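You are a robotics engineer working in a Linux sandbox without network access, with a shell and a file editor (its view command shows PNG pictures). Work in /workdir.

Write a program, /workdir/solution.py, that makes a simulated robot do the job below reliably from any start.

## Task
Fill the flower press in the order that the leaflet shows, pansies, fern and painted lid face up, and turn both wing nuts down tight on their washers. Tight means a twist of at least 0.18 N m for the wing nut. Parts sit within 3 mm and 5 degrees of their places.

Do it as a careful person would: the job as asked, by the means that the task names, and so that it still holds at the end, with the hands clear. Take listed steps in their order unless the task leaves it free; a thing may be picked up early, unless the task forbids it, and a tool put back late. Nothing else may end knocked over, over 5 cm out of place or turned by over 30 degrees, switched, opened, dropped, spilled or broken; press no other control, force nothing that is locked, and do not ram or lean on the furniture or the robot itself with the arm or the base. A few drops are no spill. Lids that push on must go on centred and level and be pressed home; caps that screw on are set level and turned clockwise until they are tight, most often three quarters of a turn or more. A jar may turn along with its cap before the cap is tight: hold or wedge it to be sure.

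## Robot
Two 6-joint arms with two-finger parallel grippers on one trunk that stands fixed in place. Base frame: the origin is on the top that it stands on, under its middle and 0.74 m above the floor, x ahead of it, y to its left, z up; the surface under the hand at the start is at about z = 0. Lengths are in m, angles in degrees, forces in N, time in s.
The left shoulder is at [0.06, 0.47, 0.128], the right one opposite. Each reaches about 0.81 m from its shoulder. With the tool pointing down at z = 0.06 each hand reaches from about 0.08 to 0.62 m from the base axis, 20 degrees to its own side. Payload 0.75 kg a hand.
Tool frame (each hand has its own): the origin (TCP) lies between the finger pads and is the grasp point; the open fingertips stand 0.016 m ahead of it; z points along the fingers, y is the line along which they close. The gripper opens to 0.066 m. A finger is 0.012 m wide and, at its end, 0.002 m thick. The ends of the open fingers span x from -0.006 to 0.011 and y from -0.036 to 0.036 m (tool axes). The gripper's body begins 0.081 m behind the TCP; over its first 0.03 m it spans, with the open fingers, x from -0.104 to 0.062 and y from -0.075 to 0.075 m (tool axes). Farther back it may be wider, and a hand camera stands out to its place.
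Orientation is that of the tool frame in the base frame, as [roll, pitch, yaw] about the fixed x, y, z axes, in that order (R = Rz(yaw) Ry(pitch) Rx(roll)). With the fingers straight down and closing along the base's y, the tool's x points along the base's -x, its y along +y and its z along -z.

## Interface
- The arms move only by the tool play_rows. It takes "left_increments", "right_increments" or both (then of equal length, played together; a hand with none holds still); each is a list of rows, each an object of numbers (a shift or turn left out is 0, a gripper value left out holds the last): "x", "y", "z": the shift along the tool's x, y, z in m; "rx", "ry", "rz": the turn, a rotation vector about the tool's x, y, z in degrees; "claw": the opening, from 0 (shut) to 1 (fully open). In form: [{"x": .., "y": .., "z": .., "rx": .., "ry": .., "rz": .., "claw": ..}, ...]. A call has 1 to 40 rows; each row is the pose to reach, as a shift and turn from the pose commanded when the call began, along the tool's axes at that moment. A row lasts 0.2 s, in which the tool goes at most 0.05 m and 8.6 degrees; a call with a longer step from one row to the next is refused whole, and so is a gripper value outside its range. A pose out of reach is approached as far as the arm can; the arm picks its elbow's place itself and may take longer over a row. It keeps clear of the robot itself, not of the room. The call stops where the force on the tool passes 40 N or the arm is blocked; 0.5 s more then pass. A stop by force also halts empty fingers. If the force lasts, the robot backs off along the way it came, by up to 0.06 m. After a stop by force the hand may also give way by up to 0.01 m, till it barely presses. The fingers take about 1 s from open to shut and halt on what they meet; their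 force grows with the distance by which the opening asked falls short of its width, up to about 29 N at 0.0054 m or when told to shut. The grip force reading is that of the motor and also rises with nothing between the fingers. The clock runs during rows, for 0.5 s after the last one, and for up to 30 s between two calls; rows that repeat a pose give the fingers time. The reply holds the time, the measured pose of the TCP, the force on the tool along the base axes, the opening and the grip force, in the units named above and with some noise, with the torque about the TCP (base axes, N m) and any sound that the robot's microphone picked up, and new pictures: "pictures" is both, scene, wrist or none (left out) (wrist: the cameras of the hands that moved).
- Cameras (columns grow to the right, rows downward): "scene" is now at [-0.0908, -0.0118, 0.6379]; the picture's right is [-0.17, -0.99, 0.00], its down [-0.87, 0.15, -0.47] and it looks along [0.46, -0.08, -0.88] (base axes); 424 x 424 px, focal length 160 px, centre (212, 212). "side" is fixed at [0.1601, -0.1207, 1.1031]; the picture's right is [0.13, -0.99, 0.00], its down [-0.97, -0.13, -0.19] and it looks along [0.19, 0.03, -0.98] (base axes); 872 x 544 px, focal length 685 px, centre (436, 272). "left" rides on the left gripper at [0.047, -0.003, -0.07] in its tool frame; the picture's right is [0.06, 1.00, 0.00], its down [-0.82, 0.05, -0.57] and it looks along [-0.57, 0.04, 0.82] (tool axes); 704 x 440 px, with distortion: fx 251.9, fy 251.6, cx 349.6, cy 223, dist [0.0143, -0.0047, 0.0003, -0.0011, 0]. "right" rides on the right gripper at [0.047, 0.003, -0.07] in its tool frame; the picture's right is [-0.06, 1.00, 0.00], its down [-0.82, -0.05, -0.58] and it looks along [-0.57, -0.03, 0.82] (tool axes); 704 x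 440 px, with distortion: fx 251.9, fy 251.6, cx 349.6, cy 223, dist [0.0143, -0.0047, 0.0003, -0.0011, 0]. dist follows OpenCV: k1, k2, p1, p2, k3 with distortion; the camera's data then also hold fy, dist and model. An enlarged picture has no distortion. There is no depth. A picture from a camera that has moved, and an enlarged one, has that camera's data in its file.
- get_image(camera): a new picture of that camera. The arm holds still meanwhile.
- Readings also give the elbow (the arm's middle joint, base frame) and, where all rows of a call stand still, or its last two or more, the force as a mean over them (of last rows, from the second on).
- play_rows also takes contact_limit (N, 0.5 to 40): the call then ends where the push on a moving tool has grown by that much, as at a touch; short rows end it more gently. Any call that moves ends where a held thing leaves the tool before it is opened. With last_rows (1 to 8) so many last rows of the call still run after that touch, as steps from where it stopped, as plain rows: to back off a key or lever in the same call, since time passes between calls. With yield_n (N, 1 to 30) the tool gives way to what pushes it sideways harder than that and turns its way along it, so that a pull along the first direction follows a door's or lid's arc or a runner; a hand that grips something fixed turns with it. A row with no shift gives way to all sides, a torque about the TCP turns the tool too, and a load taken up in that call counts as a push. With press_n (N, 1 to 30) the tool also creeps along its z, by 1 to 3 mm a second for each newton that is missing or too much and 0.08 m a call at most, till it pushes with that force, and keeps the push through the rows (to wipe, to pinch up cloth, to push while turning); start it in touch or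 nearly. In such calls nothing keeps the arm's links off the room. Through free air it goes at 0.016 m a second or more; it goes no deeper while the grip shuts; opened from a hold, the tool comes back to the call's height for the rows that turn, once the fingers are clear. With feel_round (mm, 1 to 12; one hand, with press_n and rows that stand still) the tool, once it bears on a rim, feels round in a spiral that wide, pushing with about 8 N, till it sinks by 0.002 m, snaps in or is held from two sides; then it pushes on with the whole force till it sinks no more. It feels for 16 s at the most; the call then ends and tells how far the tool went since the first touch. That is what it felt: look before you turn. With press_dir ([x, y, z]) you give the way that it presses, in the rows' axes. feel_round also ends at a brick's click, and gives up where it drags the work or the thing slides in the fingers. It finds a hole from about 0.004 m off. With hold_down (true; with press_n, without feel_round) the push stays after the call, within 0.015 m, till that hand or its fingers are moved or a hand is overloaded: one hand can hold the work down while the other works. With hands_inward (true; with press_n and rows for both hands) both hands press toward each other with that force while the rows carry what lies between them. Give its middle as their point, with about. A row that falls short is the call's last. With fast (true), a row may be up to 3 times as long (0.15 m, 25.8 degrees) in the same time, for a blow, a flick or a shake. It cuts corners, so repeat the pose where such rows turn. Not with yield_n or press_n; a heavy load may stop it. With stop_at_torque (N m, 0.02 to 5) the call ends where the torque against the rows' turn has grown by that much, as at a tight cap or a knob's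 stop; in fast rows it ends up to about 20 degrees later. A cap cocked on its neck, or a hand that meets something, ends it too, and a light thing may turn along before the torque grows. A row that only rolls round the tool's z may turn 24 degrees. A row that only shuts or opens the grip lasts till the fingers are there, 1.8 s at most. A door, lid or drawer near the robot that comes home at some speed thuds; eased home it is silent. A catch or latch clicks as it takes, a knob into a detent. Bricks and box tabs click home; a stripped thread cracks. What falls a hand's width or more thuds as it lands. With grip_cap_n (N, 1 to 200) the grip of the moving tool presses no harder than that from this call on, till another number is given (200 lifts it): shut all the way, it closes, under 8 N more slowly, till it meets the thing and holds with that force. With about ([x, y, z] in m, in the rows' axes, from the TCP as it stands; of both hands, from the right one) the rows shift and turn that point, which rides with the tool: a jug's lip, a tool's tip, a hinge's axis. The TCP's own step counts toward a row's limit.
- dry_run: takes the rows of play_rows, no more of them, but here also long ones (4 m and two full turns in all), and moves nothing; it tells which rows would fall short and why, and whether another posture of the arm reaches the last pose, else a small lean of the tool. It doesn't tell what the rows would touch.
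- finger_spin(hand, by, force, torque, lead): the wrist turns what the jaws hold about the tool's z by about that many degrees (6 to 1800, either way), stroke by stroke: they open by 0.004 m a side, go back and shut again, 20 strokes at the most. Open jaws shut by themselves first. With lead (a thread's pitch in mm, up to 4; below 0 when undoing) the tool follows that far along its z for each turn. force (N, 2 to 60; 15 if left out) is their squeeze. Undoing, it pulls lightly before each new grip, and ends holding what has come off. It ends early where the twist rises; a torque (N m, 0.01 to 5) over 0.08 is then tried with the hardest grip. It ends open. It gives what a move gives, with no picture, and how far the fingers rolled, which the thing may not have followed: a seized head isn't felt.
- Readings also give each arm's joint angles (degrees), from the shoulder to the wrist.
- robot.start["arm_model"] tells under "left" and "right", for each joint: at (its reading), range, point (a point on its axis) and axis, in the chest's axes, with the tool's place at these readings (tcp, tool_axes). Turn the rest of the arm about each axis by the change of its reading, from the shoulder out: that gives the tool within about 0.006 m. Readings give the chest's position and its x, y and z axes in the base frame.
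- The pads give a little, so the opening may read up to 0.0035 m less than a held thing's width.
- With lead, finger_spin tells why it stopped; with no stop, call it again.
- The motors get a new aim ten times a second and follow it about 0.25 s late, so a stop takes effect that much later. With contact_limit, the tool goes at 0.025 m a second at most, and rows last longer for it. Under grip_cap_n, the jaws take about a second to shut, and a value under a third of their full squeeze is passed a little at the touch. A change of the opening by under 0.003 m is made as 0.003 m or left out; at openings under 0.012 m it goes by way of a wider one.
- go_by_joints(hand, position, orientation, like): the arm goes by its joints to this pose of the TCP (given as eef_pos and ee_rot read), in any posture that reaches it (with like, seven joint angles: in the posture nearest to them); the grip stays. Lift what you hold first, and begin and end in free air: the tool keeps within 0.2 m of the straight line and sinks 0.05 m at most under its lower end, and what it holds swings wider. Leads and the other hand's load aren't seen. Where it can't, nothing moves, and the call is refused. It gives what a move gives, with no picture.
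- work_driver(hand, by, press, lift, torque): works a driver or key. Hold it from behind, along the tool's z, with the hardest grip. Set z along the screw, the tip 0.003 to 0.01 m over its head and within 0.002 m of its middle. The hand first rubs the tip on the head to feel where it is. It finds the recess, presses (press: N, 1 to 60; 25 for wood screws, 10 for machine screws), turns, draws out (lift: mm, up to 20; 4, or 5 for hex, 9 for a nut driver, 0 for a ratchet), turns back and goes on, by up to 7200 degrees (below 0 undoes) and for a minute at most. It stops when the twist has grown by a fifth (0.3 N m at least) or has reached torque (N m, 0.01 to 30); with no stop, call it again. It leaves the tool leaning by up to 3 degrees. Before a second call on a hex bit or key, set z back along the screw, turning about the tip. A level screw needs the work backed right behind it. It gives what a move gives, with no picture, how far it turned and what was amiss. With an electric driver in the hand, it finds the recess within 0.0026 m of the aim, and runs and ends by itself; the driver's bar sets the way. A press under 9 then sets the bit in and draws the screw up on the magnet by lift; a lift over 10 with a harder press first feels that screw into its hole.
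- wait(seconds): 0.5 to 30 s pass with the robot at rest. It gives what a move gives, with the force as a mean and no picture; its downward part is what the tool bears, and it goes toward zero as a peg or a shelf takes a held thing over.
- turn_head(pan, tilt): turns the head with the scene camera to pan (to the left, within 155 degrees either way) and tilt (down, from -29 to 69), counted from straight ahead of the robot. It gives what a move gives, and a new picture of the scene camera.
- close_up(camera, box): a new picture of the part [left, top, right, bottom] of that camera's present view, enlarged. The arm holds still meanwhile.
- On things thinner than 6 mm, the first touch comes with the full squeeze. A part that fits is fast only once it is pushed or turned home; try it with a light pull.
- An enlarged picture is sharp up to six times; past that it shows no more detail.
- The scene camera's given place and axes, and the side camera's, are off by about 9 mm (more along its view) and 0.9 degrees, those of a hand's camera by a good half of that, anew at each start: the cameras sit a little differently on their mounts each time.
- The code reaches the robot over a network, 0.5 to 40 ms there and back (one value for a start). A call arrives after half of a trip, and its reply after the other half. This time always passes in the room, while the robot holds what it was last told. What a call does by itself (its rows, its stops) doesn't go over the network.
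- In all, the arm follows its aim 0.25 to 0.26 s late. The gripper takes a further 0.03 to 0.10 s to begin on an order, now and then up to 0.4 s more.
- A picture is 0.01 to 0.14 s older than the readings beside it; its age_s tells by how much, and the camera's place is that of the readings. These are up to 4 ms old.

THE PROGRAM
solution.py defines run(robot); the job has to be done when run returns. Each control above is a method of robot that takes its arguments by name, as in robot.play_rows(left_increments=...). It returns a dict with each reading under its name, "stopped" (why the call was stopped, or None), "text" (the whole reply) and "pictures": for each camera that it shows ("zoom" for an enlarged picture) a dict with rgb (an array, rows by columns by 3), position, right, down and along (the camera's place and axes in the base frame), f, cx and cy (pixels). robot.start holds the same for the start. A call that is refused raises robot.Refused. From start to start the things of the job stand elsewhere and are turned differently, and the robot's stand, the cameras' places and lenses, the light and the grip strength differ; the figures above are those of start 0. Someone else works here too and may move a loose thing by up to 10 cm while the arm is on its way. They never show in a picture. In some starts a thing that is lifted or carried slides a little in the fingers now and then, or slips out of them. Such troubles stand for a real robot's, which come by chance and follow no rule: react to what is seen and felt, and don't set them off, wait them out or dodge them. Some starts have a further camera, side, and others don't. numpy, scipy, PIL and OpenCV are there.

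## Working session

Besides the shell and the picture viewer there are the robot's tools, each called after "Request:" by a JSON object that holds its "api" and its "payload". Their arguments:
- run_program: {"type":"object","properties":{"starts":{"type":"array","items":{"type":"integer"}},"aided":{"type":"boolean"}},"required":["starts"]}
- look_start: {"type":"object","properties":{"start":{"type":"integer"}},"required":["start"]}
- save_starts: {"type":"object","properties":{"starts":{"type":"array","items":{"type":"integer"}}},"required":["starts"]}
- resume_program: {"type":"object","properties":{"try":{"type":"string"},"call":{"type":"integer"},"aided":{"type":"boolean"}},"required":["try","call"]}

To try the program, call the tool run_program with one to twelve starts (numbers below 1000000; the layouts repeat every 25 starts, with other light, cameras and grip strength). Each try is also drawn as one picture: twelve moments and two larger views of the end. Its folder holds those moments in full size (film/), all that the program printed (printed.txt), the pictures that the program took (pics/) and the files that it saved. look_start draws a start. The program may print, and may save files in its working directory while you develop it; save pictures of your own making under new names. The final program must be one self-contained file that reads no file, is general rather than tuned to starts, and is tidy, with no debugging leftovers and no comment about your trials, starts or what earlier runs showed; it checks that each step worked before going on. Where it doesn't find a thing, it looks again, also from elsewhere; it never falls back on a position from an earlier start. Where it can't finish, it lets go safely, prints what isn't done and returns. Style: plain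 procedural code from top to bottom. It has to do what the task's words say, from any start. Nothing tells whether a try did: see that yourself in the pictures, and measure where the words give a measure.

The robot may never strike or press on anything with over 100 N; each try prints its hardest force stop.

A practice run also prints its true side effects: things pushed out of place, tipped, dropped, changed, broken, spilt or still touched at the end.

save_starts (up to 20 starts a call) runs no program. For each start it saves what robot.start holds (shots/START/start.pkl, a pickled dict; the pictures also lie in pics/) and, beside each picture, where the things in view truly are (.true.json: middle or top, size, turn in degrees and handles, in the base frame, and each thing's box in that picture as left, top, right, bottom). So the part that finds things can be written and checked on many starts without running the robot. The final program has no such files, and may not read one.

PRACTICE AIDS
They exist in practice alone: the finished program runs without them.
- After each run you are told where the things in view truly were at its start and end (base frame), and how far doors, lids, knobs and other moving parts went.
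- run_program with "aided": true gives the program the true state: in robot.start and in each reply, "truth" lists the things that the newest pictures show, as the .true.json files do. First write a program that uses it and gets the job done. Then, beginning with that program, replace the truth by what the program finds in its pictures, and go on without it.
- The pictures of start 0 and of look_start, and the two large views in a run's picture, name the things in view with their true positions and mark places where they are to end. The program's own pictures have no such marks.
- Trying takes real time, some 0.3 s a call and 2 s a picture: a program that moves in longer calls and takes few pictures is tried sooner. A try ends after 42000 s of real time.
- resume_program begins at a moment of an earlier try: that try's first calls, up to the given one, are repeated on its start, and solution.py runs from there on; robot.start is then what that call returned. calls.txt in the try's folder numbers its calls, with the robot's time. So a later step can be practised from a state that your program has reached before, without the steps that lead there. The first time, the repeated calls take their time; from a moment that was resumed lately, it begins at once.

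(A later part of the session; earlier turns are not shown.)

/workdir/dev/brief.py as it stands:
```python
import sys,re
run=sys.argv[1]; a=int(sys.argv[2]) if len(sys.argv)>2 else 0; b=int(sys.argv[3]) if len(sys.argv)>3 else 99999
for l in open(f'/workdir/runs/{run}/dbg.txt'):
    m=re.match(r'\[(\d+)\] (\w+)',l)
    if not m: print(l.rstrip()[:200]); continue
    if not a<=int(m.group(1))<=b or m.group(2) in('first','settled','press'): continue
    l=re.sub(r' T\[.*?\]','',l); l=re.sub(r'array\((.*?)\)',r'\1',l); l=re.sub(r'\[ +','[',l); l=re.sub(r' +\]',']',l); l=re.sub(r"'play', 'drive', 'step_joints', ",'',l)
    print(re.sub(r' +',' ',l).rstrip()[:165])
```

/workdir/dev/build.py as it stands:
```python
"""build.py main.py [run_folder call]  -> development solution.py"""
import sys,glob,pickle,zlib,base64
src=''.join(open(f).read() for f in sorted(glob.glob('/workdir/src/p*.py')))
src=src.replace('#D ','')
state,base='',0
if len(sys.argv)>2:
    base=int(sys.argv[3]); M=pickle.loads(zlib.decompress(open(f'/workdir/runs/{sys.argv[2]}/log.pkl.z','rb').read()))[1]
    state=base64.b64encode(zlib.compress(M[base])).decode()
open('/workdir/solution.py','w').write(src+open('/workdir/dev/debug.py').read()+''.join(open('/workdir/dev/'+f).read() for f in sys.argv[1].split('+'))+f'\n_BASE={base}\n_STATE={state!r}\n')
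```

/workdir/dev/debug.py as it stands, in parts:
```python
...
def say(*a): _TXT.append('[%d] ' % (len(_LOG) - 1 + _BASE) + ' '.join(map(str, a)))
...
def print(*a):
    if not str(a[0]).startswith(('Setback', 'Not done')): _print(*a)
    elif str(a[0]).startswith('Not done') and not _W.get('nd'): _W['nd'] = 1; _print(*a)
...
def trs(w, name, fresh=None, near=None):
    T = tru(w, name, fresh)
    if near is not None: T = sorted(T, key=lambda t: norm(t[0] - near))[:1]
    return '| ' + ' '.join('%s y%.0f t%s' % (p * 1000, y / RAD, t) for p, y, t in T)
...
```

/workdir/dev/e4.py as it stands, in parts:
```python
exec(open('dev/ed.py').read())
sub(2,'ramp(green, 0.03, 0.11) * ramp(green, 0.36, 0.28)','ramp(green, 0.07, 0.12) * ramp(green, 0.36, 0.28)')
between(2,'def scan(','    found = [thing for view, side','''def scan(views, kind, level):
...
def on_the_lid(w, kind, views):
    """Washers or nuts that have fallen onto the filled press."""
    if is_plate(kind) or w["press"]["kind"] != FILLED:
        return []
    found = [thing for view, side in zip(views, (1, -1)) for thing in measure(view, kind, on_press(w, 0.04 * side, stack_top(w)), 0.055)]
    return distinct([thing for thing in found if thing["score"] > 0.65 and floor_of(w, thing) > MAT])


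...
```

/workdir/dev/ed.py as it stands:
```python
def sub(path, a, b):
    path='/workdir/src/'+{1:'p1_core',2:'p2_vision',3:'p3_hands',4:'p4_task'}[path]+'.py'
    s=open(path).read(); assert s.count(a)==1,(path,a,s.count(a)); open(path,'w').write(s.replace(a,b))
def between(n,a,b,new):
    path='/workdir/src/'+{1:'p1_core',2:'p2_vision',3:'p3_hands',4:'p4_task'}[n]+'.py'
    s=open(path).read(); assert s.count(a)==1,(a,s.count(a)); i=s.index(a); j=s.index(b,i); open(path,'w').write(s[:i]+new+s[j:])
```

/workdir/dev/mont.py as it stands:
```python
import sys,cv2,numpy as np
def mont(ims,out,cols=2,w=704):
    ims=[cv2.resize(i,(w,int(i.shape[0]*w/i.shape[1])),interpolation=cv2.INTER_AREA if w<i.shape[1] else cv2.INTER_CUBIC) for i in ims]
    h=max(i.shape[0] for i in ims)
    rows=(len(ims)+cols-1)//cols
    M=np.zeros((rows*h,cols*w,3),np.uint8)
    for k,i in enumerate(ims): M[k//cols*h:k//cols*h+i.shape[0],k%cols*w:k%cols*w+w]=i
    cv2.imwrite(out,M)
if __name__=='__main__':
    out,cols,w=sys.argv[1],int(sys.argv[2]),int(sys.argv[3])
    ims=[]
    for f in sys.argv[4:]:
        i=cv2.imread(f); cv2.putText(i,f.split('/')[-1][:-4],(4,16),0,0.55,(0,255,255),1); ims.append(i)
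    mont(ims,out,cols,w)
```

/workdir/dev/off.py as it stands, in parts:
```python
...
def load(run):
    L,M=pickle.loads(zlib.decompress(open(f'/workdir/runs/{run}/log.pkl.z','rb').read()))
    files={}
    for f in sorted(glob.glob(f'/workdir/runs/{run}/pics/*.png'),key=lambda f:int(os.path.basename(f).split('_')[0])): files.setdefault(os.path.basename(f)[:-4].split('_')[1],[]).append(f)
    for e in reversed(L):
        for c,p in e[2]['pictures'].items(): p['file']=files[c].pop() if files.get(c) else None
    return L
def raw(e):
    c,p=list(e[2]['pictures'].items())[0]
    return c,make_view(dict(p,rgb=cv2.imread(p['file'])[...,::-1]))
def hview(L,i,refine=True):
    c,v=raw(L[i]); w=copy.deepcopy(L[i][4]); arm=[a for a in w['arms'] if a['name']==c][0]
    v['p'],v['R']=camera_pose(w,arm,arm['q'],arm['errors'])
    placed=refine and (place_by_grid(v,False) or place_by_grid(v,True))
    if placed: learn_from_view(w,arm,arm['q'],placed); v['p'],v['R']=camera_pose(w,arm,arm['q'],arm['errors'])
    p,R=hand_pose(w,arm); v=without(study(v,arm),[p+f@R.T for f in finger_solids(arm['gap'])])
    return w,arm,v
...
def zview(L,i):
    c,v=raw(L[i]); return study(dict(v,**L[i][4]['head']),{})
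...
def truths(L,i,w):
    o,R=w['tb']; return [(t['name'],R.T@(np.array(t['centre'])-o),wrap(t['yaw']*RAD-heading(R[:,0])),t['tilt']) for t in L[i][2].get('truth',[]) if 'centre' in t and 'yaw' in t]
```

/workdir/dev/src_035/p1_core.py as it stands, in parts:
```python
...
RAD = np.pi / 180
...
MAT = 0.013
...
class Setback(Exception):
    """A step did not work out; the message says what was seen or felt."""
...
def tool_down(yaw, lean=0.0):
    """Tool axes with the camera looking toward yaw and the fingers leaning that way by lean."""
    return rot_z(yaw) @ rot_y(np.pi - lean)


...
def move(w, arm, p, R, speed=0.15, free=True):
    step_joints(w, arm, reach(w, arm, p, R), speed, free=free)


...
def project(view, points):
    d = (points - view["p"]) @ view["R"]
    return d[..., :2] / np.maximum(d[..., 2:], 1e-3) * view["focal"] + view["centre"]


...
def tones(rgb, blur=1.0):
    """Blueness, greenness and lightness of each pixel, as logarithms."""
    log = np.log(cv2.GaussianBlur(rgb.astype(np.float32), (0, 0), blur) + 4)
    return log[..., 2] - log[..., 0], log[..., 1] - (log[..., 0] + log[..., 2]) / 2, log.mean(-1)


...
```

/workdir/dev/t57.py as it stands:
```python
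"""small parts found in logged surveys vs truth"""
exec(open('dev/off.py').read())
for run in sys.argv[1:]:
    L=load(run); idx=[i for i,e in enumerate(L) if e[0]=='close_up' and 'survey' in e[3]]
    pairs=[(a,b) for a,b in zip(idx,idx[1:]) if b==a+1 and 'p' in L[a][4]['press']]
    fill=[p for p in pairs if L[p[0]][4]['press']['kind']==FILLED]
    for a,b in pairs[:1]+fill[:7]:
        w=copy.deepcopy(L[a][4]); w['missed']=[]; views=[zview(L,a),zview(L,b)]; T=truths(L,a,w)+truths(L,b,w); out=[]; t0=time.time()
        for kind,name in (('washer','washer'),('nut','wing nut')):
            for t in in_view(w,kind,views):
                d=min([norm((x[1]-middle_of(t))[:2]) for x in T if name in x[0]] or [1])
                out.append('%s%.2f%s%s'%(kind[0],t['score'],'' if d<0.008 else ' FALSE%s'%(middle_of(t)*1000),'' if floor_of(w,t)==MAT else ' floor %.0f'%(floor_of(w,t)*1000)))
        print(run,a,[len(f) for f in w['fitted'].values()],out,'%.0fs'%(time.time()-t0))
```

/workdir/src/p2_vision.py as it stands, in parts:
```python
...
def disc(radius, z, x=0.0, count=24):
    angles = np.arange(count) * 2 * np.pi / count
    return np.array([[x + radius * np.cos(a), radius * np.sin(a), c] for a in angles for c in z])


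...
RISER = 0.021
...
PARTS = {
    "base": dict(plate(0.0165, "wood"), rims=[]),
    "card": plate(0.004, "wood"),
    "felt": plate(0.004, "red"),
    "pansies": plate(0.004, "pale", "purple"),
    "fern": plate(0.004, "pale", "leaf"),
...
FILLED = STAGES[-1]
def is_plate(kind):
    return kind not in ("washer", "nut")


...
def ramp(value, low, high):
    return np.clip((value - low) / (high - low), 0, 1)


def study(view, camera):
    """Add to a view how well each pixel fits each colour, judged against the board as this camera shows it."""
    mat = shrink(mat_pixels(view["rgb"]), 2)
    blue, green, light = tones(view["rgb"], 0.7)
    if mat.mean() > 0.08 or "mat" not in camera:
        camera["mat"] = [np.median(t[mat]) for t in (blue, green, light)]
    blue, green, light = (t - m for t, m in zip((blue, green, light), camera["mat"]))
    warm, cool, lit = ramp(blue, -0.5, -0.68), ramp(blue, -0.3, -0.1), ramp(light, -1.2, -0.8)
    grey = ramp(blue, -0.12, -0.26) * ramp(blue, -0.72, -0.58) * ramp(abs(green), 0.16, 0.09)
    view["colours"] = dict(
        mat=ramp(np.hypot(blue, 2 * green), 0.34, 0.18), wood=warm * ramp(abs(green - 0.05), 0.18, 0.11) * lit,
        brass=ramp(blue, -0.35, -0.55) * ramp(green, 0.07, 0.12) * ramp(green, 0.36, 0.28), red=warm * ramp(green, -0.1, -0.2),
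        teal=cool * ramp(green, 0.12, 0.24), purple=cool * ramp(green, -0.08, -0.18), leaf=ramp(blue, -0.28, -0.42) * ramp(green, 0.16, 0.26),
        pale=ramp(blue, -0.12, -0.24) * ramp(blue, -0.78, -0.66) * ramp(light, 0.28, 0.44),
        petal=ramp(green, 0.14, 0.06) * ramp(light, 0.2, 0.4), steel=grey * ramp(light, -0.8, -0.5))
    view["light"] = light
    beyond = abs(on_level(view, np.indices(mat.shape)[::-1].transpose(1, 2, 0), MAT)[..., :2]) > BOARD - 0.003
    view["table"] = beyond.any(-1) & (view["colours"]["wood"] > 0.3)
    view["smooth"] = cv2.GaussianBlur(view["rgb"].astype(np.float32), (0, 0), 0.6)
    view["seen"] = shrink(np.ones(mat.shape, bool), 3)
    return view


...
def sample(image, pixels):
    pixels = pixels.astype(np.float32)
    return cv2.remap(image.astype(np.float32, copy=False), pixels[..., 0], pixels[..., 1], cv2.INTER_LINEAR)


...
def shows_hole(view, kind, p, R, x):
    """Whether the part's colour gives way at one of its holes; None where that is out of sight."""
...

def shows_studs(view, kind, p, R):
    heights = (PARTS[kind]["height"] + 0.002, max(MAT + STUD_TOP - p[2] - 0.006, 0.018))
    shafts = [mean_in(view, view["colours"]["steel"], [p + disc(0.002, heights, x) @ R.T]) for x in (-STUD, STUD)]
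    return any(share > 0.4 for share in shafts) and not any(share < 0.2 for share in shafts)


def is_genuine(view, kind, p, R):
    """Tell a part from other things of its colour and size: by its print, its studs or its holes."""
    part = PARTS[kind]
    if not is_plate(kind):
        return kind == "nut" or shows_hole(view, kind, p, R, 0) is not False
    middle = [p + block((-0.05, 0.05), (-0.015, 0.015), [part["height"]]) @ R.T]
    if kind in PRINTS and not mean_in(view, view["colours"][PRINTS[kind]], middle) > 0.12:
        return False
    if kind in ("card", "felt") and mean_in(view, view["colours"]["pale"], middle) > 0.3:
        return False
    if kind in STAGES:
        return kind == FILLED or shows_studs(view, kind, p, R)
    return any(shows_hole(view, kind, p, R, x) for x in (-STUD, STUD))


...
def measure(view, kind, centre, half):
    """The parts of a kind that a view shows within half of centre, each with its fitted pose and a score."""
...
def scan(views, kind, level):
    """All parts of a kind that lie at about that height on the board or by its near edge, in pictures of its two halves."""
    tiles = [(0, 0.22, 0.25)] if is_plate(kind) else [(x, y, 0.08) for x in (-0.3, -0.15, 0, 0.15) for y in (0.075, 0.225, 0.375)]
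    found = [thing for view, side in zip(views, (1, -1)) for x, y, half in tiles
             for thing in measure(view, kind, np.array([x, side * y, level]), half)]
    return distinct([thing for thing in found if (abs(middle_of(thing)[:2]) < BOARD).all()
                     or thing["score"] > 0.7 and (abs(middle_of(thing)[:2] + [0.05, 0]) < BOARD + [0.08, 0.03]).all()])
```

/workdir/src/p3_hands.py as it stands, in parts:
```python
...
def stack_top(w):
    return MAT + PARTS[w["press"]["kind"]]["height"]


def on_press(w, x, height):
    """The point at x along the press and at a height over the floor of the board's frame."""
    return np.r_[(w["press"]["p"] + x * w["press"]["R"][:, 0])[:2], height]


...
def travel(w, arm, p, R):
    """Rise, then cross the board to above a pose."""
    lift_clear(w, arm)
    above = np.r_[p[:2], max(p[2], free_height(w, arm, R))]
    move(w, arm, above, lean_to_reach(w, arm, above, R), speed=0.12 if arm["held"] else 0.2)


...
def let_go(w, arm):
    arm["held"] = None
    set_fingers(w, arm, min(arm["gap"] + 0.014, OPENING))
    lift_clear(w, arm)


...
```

```bash
cd /workdir && cat > dev/t58.py <<'E'
exec(open('dev/off.py').read())
def variants(v,cam):
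    b,g,l=(t-m for t,m in zip(tones(v['rgb'],0.7),cam['mat']))
    base=ramp(b,-0.35,-0.55)*ramp(g,0.36,0.28)
    return [base*ramp(g,0.03,0.11),base*ramp(g,0.07,0.12),base*ramp(g+0.08*b,0,0.04),base*ramp(g+0.1*b,-0.02,0.02)]
S=[]
for run in ('035_start15','035_start16','035_start17','031_start8','031_start11'):
    L=load(run); n=0
    for i,e in enumerate(L):
        if not e[4] or not e[2]['pictures'] or 'tb' not in e[4]: continue
        c=list(e[2]['pictures'])[0]
        if c=='zoom' and 'survey' in e[3] and (i<90 or i in(729,816,815,827,826)): c,v=raw(e); cam={}; v=study(dict(v,**e[4]['head']),cam); w=e[4]
        elif c!='zoom' and 'look_closer' in e[3] and i<130: w,cam,v=hview(L,i)
        else: continue
        for t in truths(L,i,w):
            if 'wing nut' not in t[0]: continue
            u=project(v,t[1])
            if not(15<u[0]<v['rgb'].shape[1]-15 and 15<u[1]<v['rgb'].shape[0]-15) or not v['seen'][int(u[1]),int(u[0])]: continue
            lv=0 if t[1][2]<0.012 else 0.0695 if t[1][2]>0.06 else MAT; sc=[]
            for br in variants(v,cam):
                v['colours']['brass']=br; f=measure(v,'nut',np.r_[t[1][:2],lv],0.015); sc.append(f[0]['score'] if f else 0)
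            if lv!=MAT: print(run,i,c,lv,np.round(sc,2).tolist())
            elif max(sc)>0.5: S.append((c=='zoom',*sc))
S=np.array(S)
for z in (0,1): print(z,(S[:,0]==z).sum(),'mean',S[S[:,0]==z,1:].mean(0).round(3).tolist(),'min',S[S[:,0]==z,1:].min(0).round(2).tolist())
E
python3 dev/t58.py
```

```text
035_start15 729 zoom 0 [0.4699999988079071, 0.699999988079071, 0.699999988079071, 0.6899999976158142]
035_start16 816 zoom 0.0695 [0.8199999928474426, 0.8399999737739563, 0.8299999833106995, 0.8199999928474426]
035_start16 816 zoom 0.0695 [0.8600000143051147, 0.8299999833106995, 0.8500000238418579, 0.8399999737739563]
035_start16 827 zoom 0.0695 [0.8399999737739563, 0.8600000143051147, 0.8399999737739563, 0.8299999833106995]
035_start16 827 zoom 0.0695 [0.8500000238418579, 0.8399999737739563, 0.8500000238418579, 0.8399999737739563]
0 30 mean [0.8640000224113464, 0.8450000286102295, 0.8629999756813049, 0.8659999966621399] min [0.7599999904632568, 0.6000000238418579, 0.7400000095367432, 0.7599999904632568]
1 24 mean [0.8539999723434448, 0.8100000023841858, 0.8479999899864197, 0.859000027179718] min [0.7599999904632568, 0.6499999761581421, 0.7200000286102295, 0.7400000095367432]
```

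```bash
cd /workdir && cat > dev/e5.py <<'E'
exec(open('dev/ed.py').read())
sub(2,'ramp(green, 0.07, 0.12) * ramp(green, 0.36, 0.28)','ramp(green + 0.1 * blue, -0.02, 0.02) * ramp(green, 0.36, 0.28)')
sub(3,'''for view, side in zip(views, (1, -1)) for thing in measure(view, kind, on_press(w, 0.04 * side, stack_top(w)), 0.055)]''','''for view in views for thing in measure(view, kind, on_press(w, 0, stack_top(w)), 0.1)]''')
E
python3 dev/e5.py; cat > dev/t59.py <<'E'
exec(open('dev/off.py').read())
def feats(v,t):
    cam={}; study(dict(v),cam); b,g,l=(x-m for x,m in zip(tones(v['rgb'],0.7),cam['mat']))
    face=project(v,t['p']+np.r_[disc(0.007,[0.003]),disc(0.009,[0.003])])[None]; hole=project(v,t['p']+disc(0.001,[0.003]))[None]
    return 'g %.2f %.2f'%tuple(np.percentile(sample(g,face),[15,85]))+' hole b %.2f g %.2f'%(sample(b,hole).mean(),sample(g,hole).mean())
for run,i in (('035_start16',554),('035_start17',465),('031_start8',528),('035_start18',None),('031_start12',None)):
    L=load(run)
    if i is None: i=[k for k,e in enumerate(L) if e[0]=='close_up' and e[4]['press']['kind']==FILLED][0]
    w=L[i][4]
    for v in (zview(L,i),zview(L,i+1)):
        for t in measure(v,'washer',on_press(w,0,stack_top(w)),0.1)[:2]: print(run,'flower %.2f'%t['score'],feats(v,t))
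        for t in scan([v,v],'washer',RISER)[:1]: print(run,'washer %.2f'%t['score'],feats(v,t),t['p']*1000)
    k=[k for k,e in enumerate(L) if e[0]=='get_image' and 'check_fitting' in e[3] and e[4]['press']['kind']==FILLED][0]
    w,arm,v=hview(L,k)
    for t in measure(v,'washer',on_press(w,0,stack_top(w)),0.1)[:3]: print(run,'hand %.2f'%t['score'],feats(v,t),(t['p']-w['press']['p'])*1000)
E
python3 dev/t59.py
```

```text
035_start16 flower 0.89 g 0.01 0.01 hole b -0.66 g 0.04
035_start16 flower 0.75 g -0.14 0.03 hole b -1.03 g 0.21
035_start16 washer 0.88 g 0.01 0.01 hole b -0.67 g 0.04 [-70.5  94.2  21.2]
035_start16 washer 0.86 g 0.00 0.01 hole b -0.70 g 0.05 [-70.8 -96.1  21.3]
035_start16 hand 0.90 g 0.01 0.02 hole b -0.42 g 0.02 [-0.2 79.1 55.3]
035_start16 hand 0.76 g -0.13 0.03 hole b -0.95 g 0.18 [  2.7 -39.9  55.5]
035_start16 hand 0.68 g -0.14 0.02 hole b -1.07 g 0.23 [-4.5 -9.1 54.8]
035_start17 flower 0.86 g 0.01 0.01 hole b -0.58 g 0.03
035_start17 flower 0.82 g -0.13 0.03 hole b -0.93 g 0.19
035_start17 washer 0.83 g -0.14 0.03 hole b -0.92 g 0.19 [-119.    59.3   21.2]
035_start17 flower 0.79 g -0.13 0.03 hole b -0.93 g 0.19
035_start17 washer 0.84 g 0.00 0.01 hole b -0.62 g 0.03 [-70.4 -97.3  21.6]
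035_start17 hand 0.93 g 0.02 0.02 hole b -0.43 g 0.03 [ 0.4 80.3 55.6]
035_start17 hand 0.80 g -0.11 0.03 hole b -0.86 g 0.18 [  4.2 -41.8  55. ]
035_start17 hand 0.72 g -0.12 0.03 hole b -1.01 g 0.24 [-2.6 -9.9 54.8]
031_start8 flower 0.87 g 0.01 0.02 hole b -0.63 g 0.03
031_start8 flower 0.83 g -0.13 0.04 hole b -0.93 g 0.17
031_start8 washer 0.83 g -0.13 0.04 hole b -0.89 g 0.15 [-125.4   -4.1   21.5]
031_start8 flower 0.88 g 0.01 0.01 hole b -0.59 g 0.01
031_start8 flower 0.82 g -0.13 0.04 hole b -0.93 g 0.18
031_start8 washer 0.85 g 0.01 0.01 hole b -0.59 g 0.01 [-70.2 -97.4  21.2]
031_start8 hand 0.90 g 0.02 0.02 hole b -0.42 g 0.02 [-0.8 79.3 55.7]
031_start8 hand 0.82 g -0.09 0.04 hole b -0.79 g 0.14 [  2.9 -40.7  55.9]
031_start8 hand 0.76 g -0.11 0.03 hole b -0.90 g 0.18 [ -4.3 -10.1  55. ]
035_start18 flower 0.87 g 0.01 0.02 hole b -0.63 g 0.03
035_start18 flower 0.82 g -0.13 0.05 hole b -0.93 g 0.21
035_start18 washer 0.82 g -0.13 0.05 hole b -0.91 g 0.20 [-124.8  112.6   21.4]
035_start18 washer 0.85 g 0.01 0.01 hole b -0.68 g 0.05 [-71.1 -97.6  21. ]
035_start18 hand 0.92 g 0.02 0.02 hole b -0.40 g 0.03 [ 0.2 80.  55.5]
035_start18 hand 0.82 g -0.06 0.03 hole b -0.77 g 0.22 [  4.2 -39.2  55.5]
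035_start18 hand 0.77 g -0.07 0.02 hole b -0.90 g 0.29 [-2.5 -7.6 55.2]
031_start12 flower 0.88 g 0.01 0.01 hole b -0.59 g 0.04
031_start12 flower 0.83 g -0.14 0.02 hole b -0.92 g 0.19
031_start12 washer 0.79 g 0.01 0.01 hole b -0.60 g 0.04 [-70.1  92.8  21.3]
031_start12 flower 0.85 g -0.14 0.02 hole b -0.93 g 0.20
031_start12 washer 0.83 g 0.01 0.02 hole b -0.61 g 0.03 [-70.3 -97.9  21.6]
031_start12 hand 0.94 g 0.02 0.02 hole b -0.43 g 0.02 [-1.7 80.7 55.7]
031_start12 hand 0.70 g -0.14 0.03 hole b -0.98 g 0.18 [  3.5 -40.1  55.8]
031_start12 hand 0.67 g -0.15 0.03 hole b -1.13 g 0.24 [-4.2 -9.8 54.9]
```

```bash
cd /workdir && cat > dev/e6.py <<'E'
exec(open('dev/ed.py').read())
sub(2,'''    view["light"] = light
''','''    view["light"], view["green"] = light, green
''')
sub(2,'''def shows_studs(''','''def is_plain(view, points):
    """Whether the hue is the same at all of these points that are in sight."""
    pixels = project(view, points)[None]
    hues = sample(view["green"], pixels)[sample(view["seen"], pixels) > 0.9]
    return len(hues) > 0 and np.ptp(np.percentile(hues, (15, 85))) < 0.05


def shows_studs(''')
sub(2,'''    """Tell a part from other things of its colour and size: by its print, its studs or its holes."""
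    part = PARTS[kind]
    if not is_plate(kind):
        return kind == "nut" or shows_hole(view, kind, p, R, 0) is not False
''','''    """Tell a part from other things of its colour and size: by its face, its studs or its holes."""
    part = PARTS[kind]
    if not is_plate(kind):
        return kind == "nut" or is_plain(view, p + disc(0.008, [part["height"]]) @ R.T) and shows_hole(view, kind, p, R, 0) is not False
''')
E
python3 dev/e6.py; cat > dev/m_drop.py <<'E'

_thread_on = thread_on
def thread_on(w, arm):
    kind = arm["held"]["kind"]; plan = _DROPS.get((kind, arm["side"]))
    if not plan: return _thread_on(w, arm)
    x, y, z, yaw, lean = plan.pop(0); w["in doubt"] = (arm, kind)
    p = w["press"]["p"] * [1, 1, 0] + w["press"]["R"] @ [x, y, z]; R = tool_down(yaw * RAD, lean * RAD)
    travel(w, arm, p, R); move(w, arm, p - R @ arm["held"]["p"], R, speed=0.06); let_go(w, arm)
    say('DROPPED', kind, x, y, z, trs(w, kind, fresh=arm["name"], near=p))
    raise Setback("dropped on purpose")
_MAXSET = 40
_DROPS = {("washer", 1): [(0.035, 0.005, 0.075, -90, 0), (0.13, 0.065, 0.02, -90, 0)], ("washer", -1): [(-0.11, 0.0, 0.09, 90, 0)],
          ("nut", 1): [(0.03, 0, 0.082, -60, 40), (0.14, 0.07, 0.03, -90, 40)], ("nut", -1): [(-0.122, 0.0, 0.07, 90, 35), (-0.05, -0.05, 0.07, 180, 35)]}
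E
python3 dev/t57.py 035_start16 | cut -c1-150 && python3 dev/build.py m_drop.py 035_start15 485
```

```text
035_start16 74 [0, 0] ['w0.88', 'w0.86', 'n0.89', 'n0.77'] 3s
035_start16 554 [0, 0] ['w0.88', 'w0.86', 'n0.80', 'n0.76'] 3s
035_start16 592 [1, 0] ['w0.86', 'n0.79', 'n0.76'] 2s
035_start16 630 [1, 1] ['n0.80', 'n0.76'] 2s
035_start16 671 [2, 1] ['w0.78 FALSE[-153.8  208.5   71.2] floor 70', 'n0.76'] 2s
035_start16 784 [3, 1] ['w0.81 FALSE[-152.8  209.5   71.4] floor 70', 'n0.76'] 2s
035_start16 816 [3, 1] ['n0.88 floor 70'] 2s
035_start16 827 [3, 1] ['n0.89 floor 70'] 2s
```

Request:
{"api": "resume_program", "payload": {"try": "035_start15", "call": 485, "aided": true}}

```text
start 15: the program ran to its end; ended at 2558 s after 869 calls; force stops 0; side effects: none; picture: runs/038_start15/film.png
truly, at the start (base frame, m): flower press base middle [0.443, -0.094, 0.05], turned 69.0 degrees; corrugated card middle [0.399, 0.064, 0.023], turned -180.0 degrees; pansy blotter middle [0.4, -0.332, 0.023], turned -180.0 degrees; felt pad middle [0.4, -0.248, 0.023], turned -180.0 degrees; corrugated card middle [0.399, 0.232, 0.023], turned -180.0 degrees; fern blotter middle [0.399, 0.148, 0.023], turned -180.0 degrees; felt pad middle [0.398, 0.316, 0.023], turned -180.0 degrees; corrugated card middle [0.401, -0.5, 0.023], turned -180.0 degrees; painted press lid middle [0.4, -0.416, 0.027], turned -180.0 degrees; thick washer middle [0.309, 0.003, 0.023], turned 90.0 degrees; thick washer middle [0.31, -0.187, 0.023], turned 90.0 degrees; wing nut middle [0.231, 0.077, 0.02], turned -77.0 degrees; wing nut middle [0.314, -0.032, 0.02], turned -18.0 degrees; flower press project board middle [0.38, -0.092, 0.011], turned -90.0 degrees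; flower press leaflet middle [0.702, -0.101, 0.133], turned -88.0 degrees; red cloth weight middle [0.663, 0.238, 0.05], turned 90.0 degrees
truly, at the end (base frame, m): flower press base middle [0.235, -0.001, 0.05], turned 90.0 degrees; corrugated card middle [0.235, -0.002, 0.032], turned -90.0 degrees; pansy blotter middle [0.234, -0.001, 0.036], turned -90.0 degrees; felt pad middle [0.234, -0.001, 0.04], turned -90.0 degrees; corrugated card middle [0.235, -0.002, 0.044], turned -90.0 degrees; fern blotter middle [0.237, -0.002, 0.048], turned -90.0 degrees; felt pad middle [0.236, -0.001, 0.051], turned 90.0 degrees; corrugated card middle [0.236, -0.001, 0.055], turned -90.0 degrees; painted press lid middle [0.236, -0.001, 0.063], turned -90.0 degrees; thick washer middle [0.236, 0.079, 0.071], turned 22.0 degrees; thick washer middle [0.235, -0.113, 0.015], turned -180.0 degrees; wing nut middle [0.248, 0.219, 0.023], turned 111.0 degrees; wing nut middle [0.247, -0.22, 0.023], turned 107.0 degrees; dress form middle [0.65, 0.62, 0.424], turned to -0.0 degrees (shut 0.0, open 360.0)
truly, parts that move: dress form turns from 0 (shut) to 360 (open) degrees: -0 at the start, -0 to -0 on the way, -0 at the end
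Not done: put on the right washer.
calls 870 cpu 199 setbacks 28
```

```bash
cd /workdir && ls && wc -l src/*.py && python3 dev/brief.py 038_start15 | head -150
```

```text
__pycache__
dev
pics
runs
shots
solution.py
src
start0
  601 src/p1_core.py
  339 src/p2_vision.py
  433 src/p3_hands.py
  440 src/p4_task.py
 1813 total
[490] located washer [('0.85', [-70.5, -97.6]), ('0.81', [-70.6, 93.2])]
[494] closer washer 0.91 [-69.9 95.1 22.5] tilt 0 roll 0 | [-70.2 95.2 23.] y90 t0
[499] closer washer 0.92 [-69.9 95.1 22.5] tilt 0 roll 0 | [-70.2 95.2 23.] y90 t0
[504] gripped l p[-65.7 96.4 34.5] yaw0.1 z[0.3 0.1] gap23.1 gf19.1 F[4.4 -8.4 1.8] miss [1.2 1.2 -0.5] merit 0
[510] DROPPED washer 0.035 0.005 0.075 | [-147.2 124.5 71.] y-0 t0
[510] SETBACK dropped on purpose
[522] body 0.93 [-143. 89.9 13.] 89.6 | [-144.3 90.5 50.] y90 t0
[522] seated washer 0.10 0.11 [0.7 0.8 -0.1] [0. 0.] | [-147.2 124.5 71.] y-0 t0
[522] SETBACK the washer is not seen in its place on the press
[531] located washer [('0.84', [-70.5, -97.6]), ('0.66', [-147.4, 122.7])]
[535] closer washer 0.75 [-146.8 124.8 71.] tilt 0 roll 0 | [-147.2 124.5 71.] y-0 t0
[540] closer washer 0.76 [-146.7 125. 71.] tilt 0 roll 0 | [-147.2 124.5 71.] y-0 t0
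[542] gripped l p[-143.3 124.9 85.8] yaw-0.2 z[-0.5 0.9] gap22.8 gf19.7 F[3.1 -4.5 -0.5] miss [0.4 -0.1 0.3] merit 0
[548] DROPPED washer 0.13 0.065 0.02 | [-208.9 217.6 2.] y-90 t0
[548] SETBACK dropped on purpose
[560] body 0.95 [-142.8 90. 13.] 89.6 | [-144.3 90.5 50.] y90 t0
[560] seated washer 0.10 0.13 [3.9 0.8 -0.1] [0. 0.] | [-208.9 217.6 2.] y-90 t0
[560] SETBACK the washer is not seen in its place on the press
[569] located washer [('0.96', [-217.8, 212.7]), ('0.85', [-70.5, -97.6])]
[573] closer washer 0.94 [-208.8 218.2 1.5] tilt 0 roll 0 | [-208.9 217.6 2.] y-90 t0
[579] closer washer 0.94 [-208.5 218.2 1.5] tilt 0 roll 0 | [-208.9 217.6 2.] y-90 t0
[582] gripped l p[-212.2 218.3 16.2] yaw164.9 z[-0.2 0.4] gap21.8 gf19.8 F[0.7 -3.7 -0.2] miss [-0.8 -0.7 0.2] merit 0.0258819045102521
[586] hold 0.75 moved 5.9 [1. 0.6 20.9] z [2.1 -0.] at [-142.2 138.5 95.9] tilt [0.2 1.7] | [-143.1 140.4 102.] y23 t1
[586] body 0.98 [-142.9 90.6 13.] 89.4 | [-144.3 90.5 50.] y90 t0
[589] studs 0.72 [-142.9 91.4 13.] 89.4
[592] studs 0.83 [-143.8 91.3 13.] 89.4
[595] hold 0.82 moved 3.5 [2.8 0.4 18.] z [2.1 -0.] at [-143.5 173.9 103.] tilt [-0.2 2.2] | [-144. 174.5 107.] y22 t1
[598] hold 0.81 moved 0.1 [2.9 0.3 17.9] z [2.1 -0.] at [-143.2 171.1 98.9] tilt [0.2 2.1] | [-144. 171.5 102.] y23 t0
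[599] over l p[-143.1 167.9 110.7] yaw-90.7 z[-0.4 0.6] gap21.4 gf19.2 F[0.9 -1. 0.1] [-142.8 171. 92.8] 104.7
[601] dipped l p[-143. 167.8 98.9] yaw-90.7 z[-1. 1.9] gap21.4 gf19.3 F[-1.3 3.2 2.6] [-142.9 171.2 81.1] 104.7
[603] hold 0.90 moved 0.1 [2.9 0.3 17.8] z [2.1 -0.] at [-143.1 171.1 81.] tilt [1. 0.3] | [-143. 171.4 84.] y22 t2
[604] slid l p[-143.4 168.4 89.1] yaw-90.7 z[-0.1 0.1] gap21.4 gf19.3 F[4.9 -12.1 -1.4] [-143.1 171.3 71.3] 104.8
[609] body 0.90 [-142.9 90.4 13.] 89.7 | [-144.2 91.5 50.] y90 t0
[609] seated washer 0.95 0.89 [-0.8 1.8 -0.1] [0. 0.] | [-143. 171.4 71.] y22 t0
[610] MARK next: put on the right washer t=1084 cpu=27
[615] located washer [('0.86', [-70.5, -97.6])]
[619] closer washer 0.91 [-69.9 -95. 22.5] tilt 0 roll 0 | [-69.8 -94.8 23.] y90 t0
[624] closer washer 0.92 [-70.1 -94.9 22.5] tilt 0 roll 0 | [-69.8 -94.8 23.] y90 t0
[629] gripped r p[-66.9 -95.2 35.] yaw-0.0 z[0.6 0.1] gap23.1 gf19.3 F[1.3 0.4 -0.1] miss [0.1 -0.2 -0.] merit 0
[635] DROPPED washer -0.11 0.0 0.09 | [-144.6 -20.5 15.] y180 t0
[635] SETBACK dropped on purpose
[647] body 0.91 [-142.6 92.4 13.] 89.6 | [-144.2 91.5 50.] y90 t0
[647] seated washer 0.14 0.19 [3.6 -0.3 -0.] [0. 0.] | [-144.6 -20.5 15.] y180 t0
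[647] SETBACK the washer is not seen in its place on the press
[656] located washer [('0.90', [-149.3, -21.3])]
[660] SETBACK the hand's camera does not show the washer where it was seen before
[669] located washer [('0.75', [-149.3, -21.2])]
[673] SETBACK the hand's camera does not show the washer where it was seen before
[682] located washer [('0.60', [-149.3, -21.2])]
[686] SETBACK the hand's camera does not show the washer where it was seen before
[715] located washer [('0.71', [-144.7, 140.1])]
[719] closer washer 0.56 [-146.2 79.5 67.6] tilt 0 roll 0 | [-143. 171.4 71.] y22 t0
[725] SETBACK the hand's camera does not show the washer where it was seen before
[766] SETBACK no camera shows the washer
[782] located washer [('0.79', [-139.7, 46.8]), ('0.66', [-146.7, 78.5])]
[786] SETBACK the hand's camera does not show the washer where it was seen before
[815] located washer [('0.75', [-145.3, 139.6])]
[819] closer washer 0.58 [-147.1 80.5 71.] tilt 0 roll 0 | [-143. 171.4 71.] y22 t0
[825] SETBACK the hand's camera does not show the washer where it was seen before
[844] located washer [('0.83', [-139.9, 108.6]), ('0.65', [-139.8, 45.1])]
[848] closer washer 0.63 [-139.6 113.2 71.] tilt 0 roll 0 | [-143. 171.4 71.] y22 t0
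[854] SETBACK the hand's camera does not show the washer where it was seen before
[883] located washer [('0.76', [-145.2, 139.5])]
[887] SETBACK the hand's camera does not show the washer where it was seen before
[907] located washer [('0.64', [-140.1, 45.4])]
[911] SETBACK the hand's camera does not show the washer where it was seen before
[952] SETBACK no camera shows the washer
[978] located washer [('0.59', [-145.5, 139.5])]
[982] SETBACK the hand's camera does not show the washer where it was seen before
[1023] SETBACK no camera shows the washer
[1061] SETBACK no camera shows the washer
[1099] SETBACK no camera shows the washer
[1137] SETBACK no camera shows the washer
[1153] located washer [('0.63', [-140.6, 111.5])]
[1157] SETBACK the hand's camera does not show the washer where it was seen before
[1198] SETBACK no camera shows the washer
[1236] SETBACK no camera shows the washer
[1274] SETBACK no camera shows the washer
[1312] SETBACK no camera shows the washer
[1350] SETBACK no camera shows the washer
```

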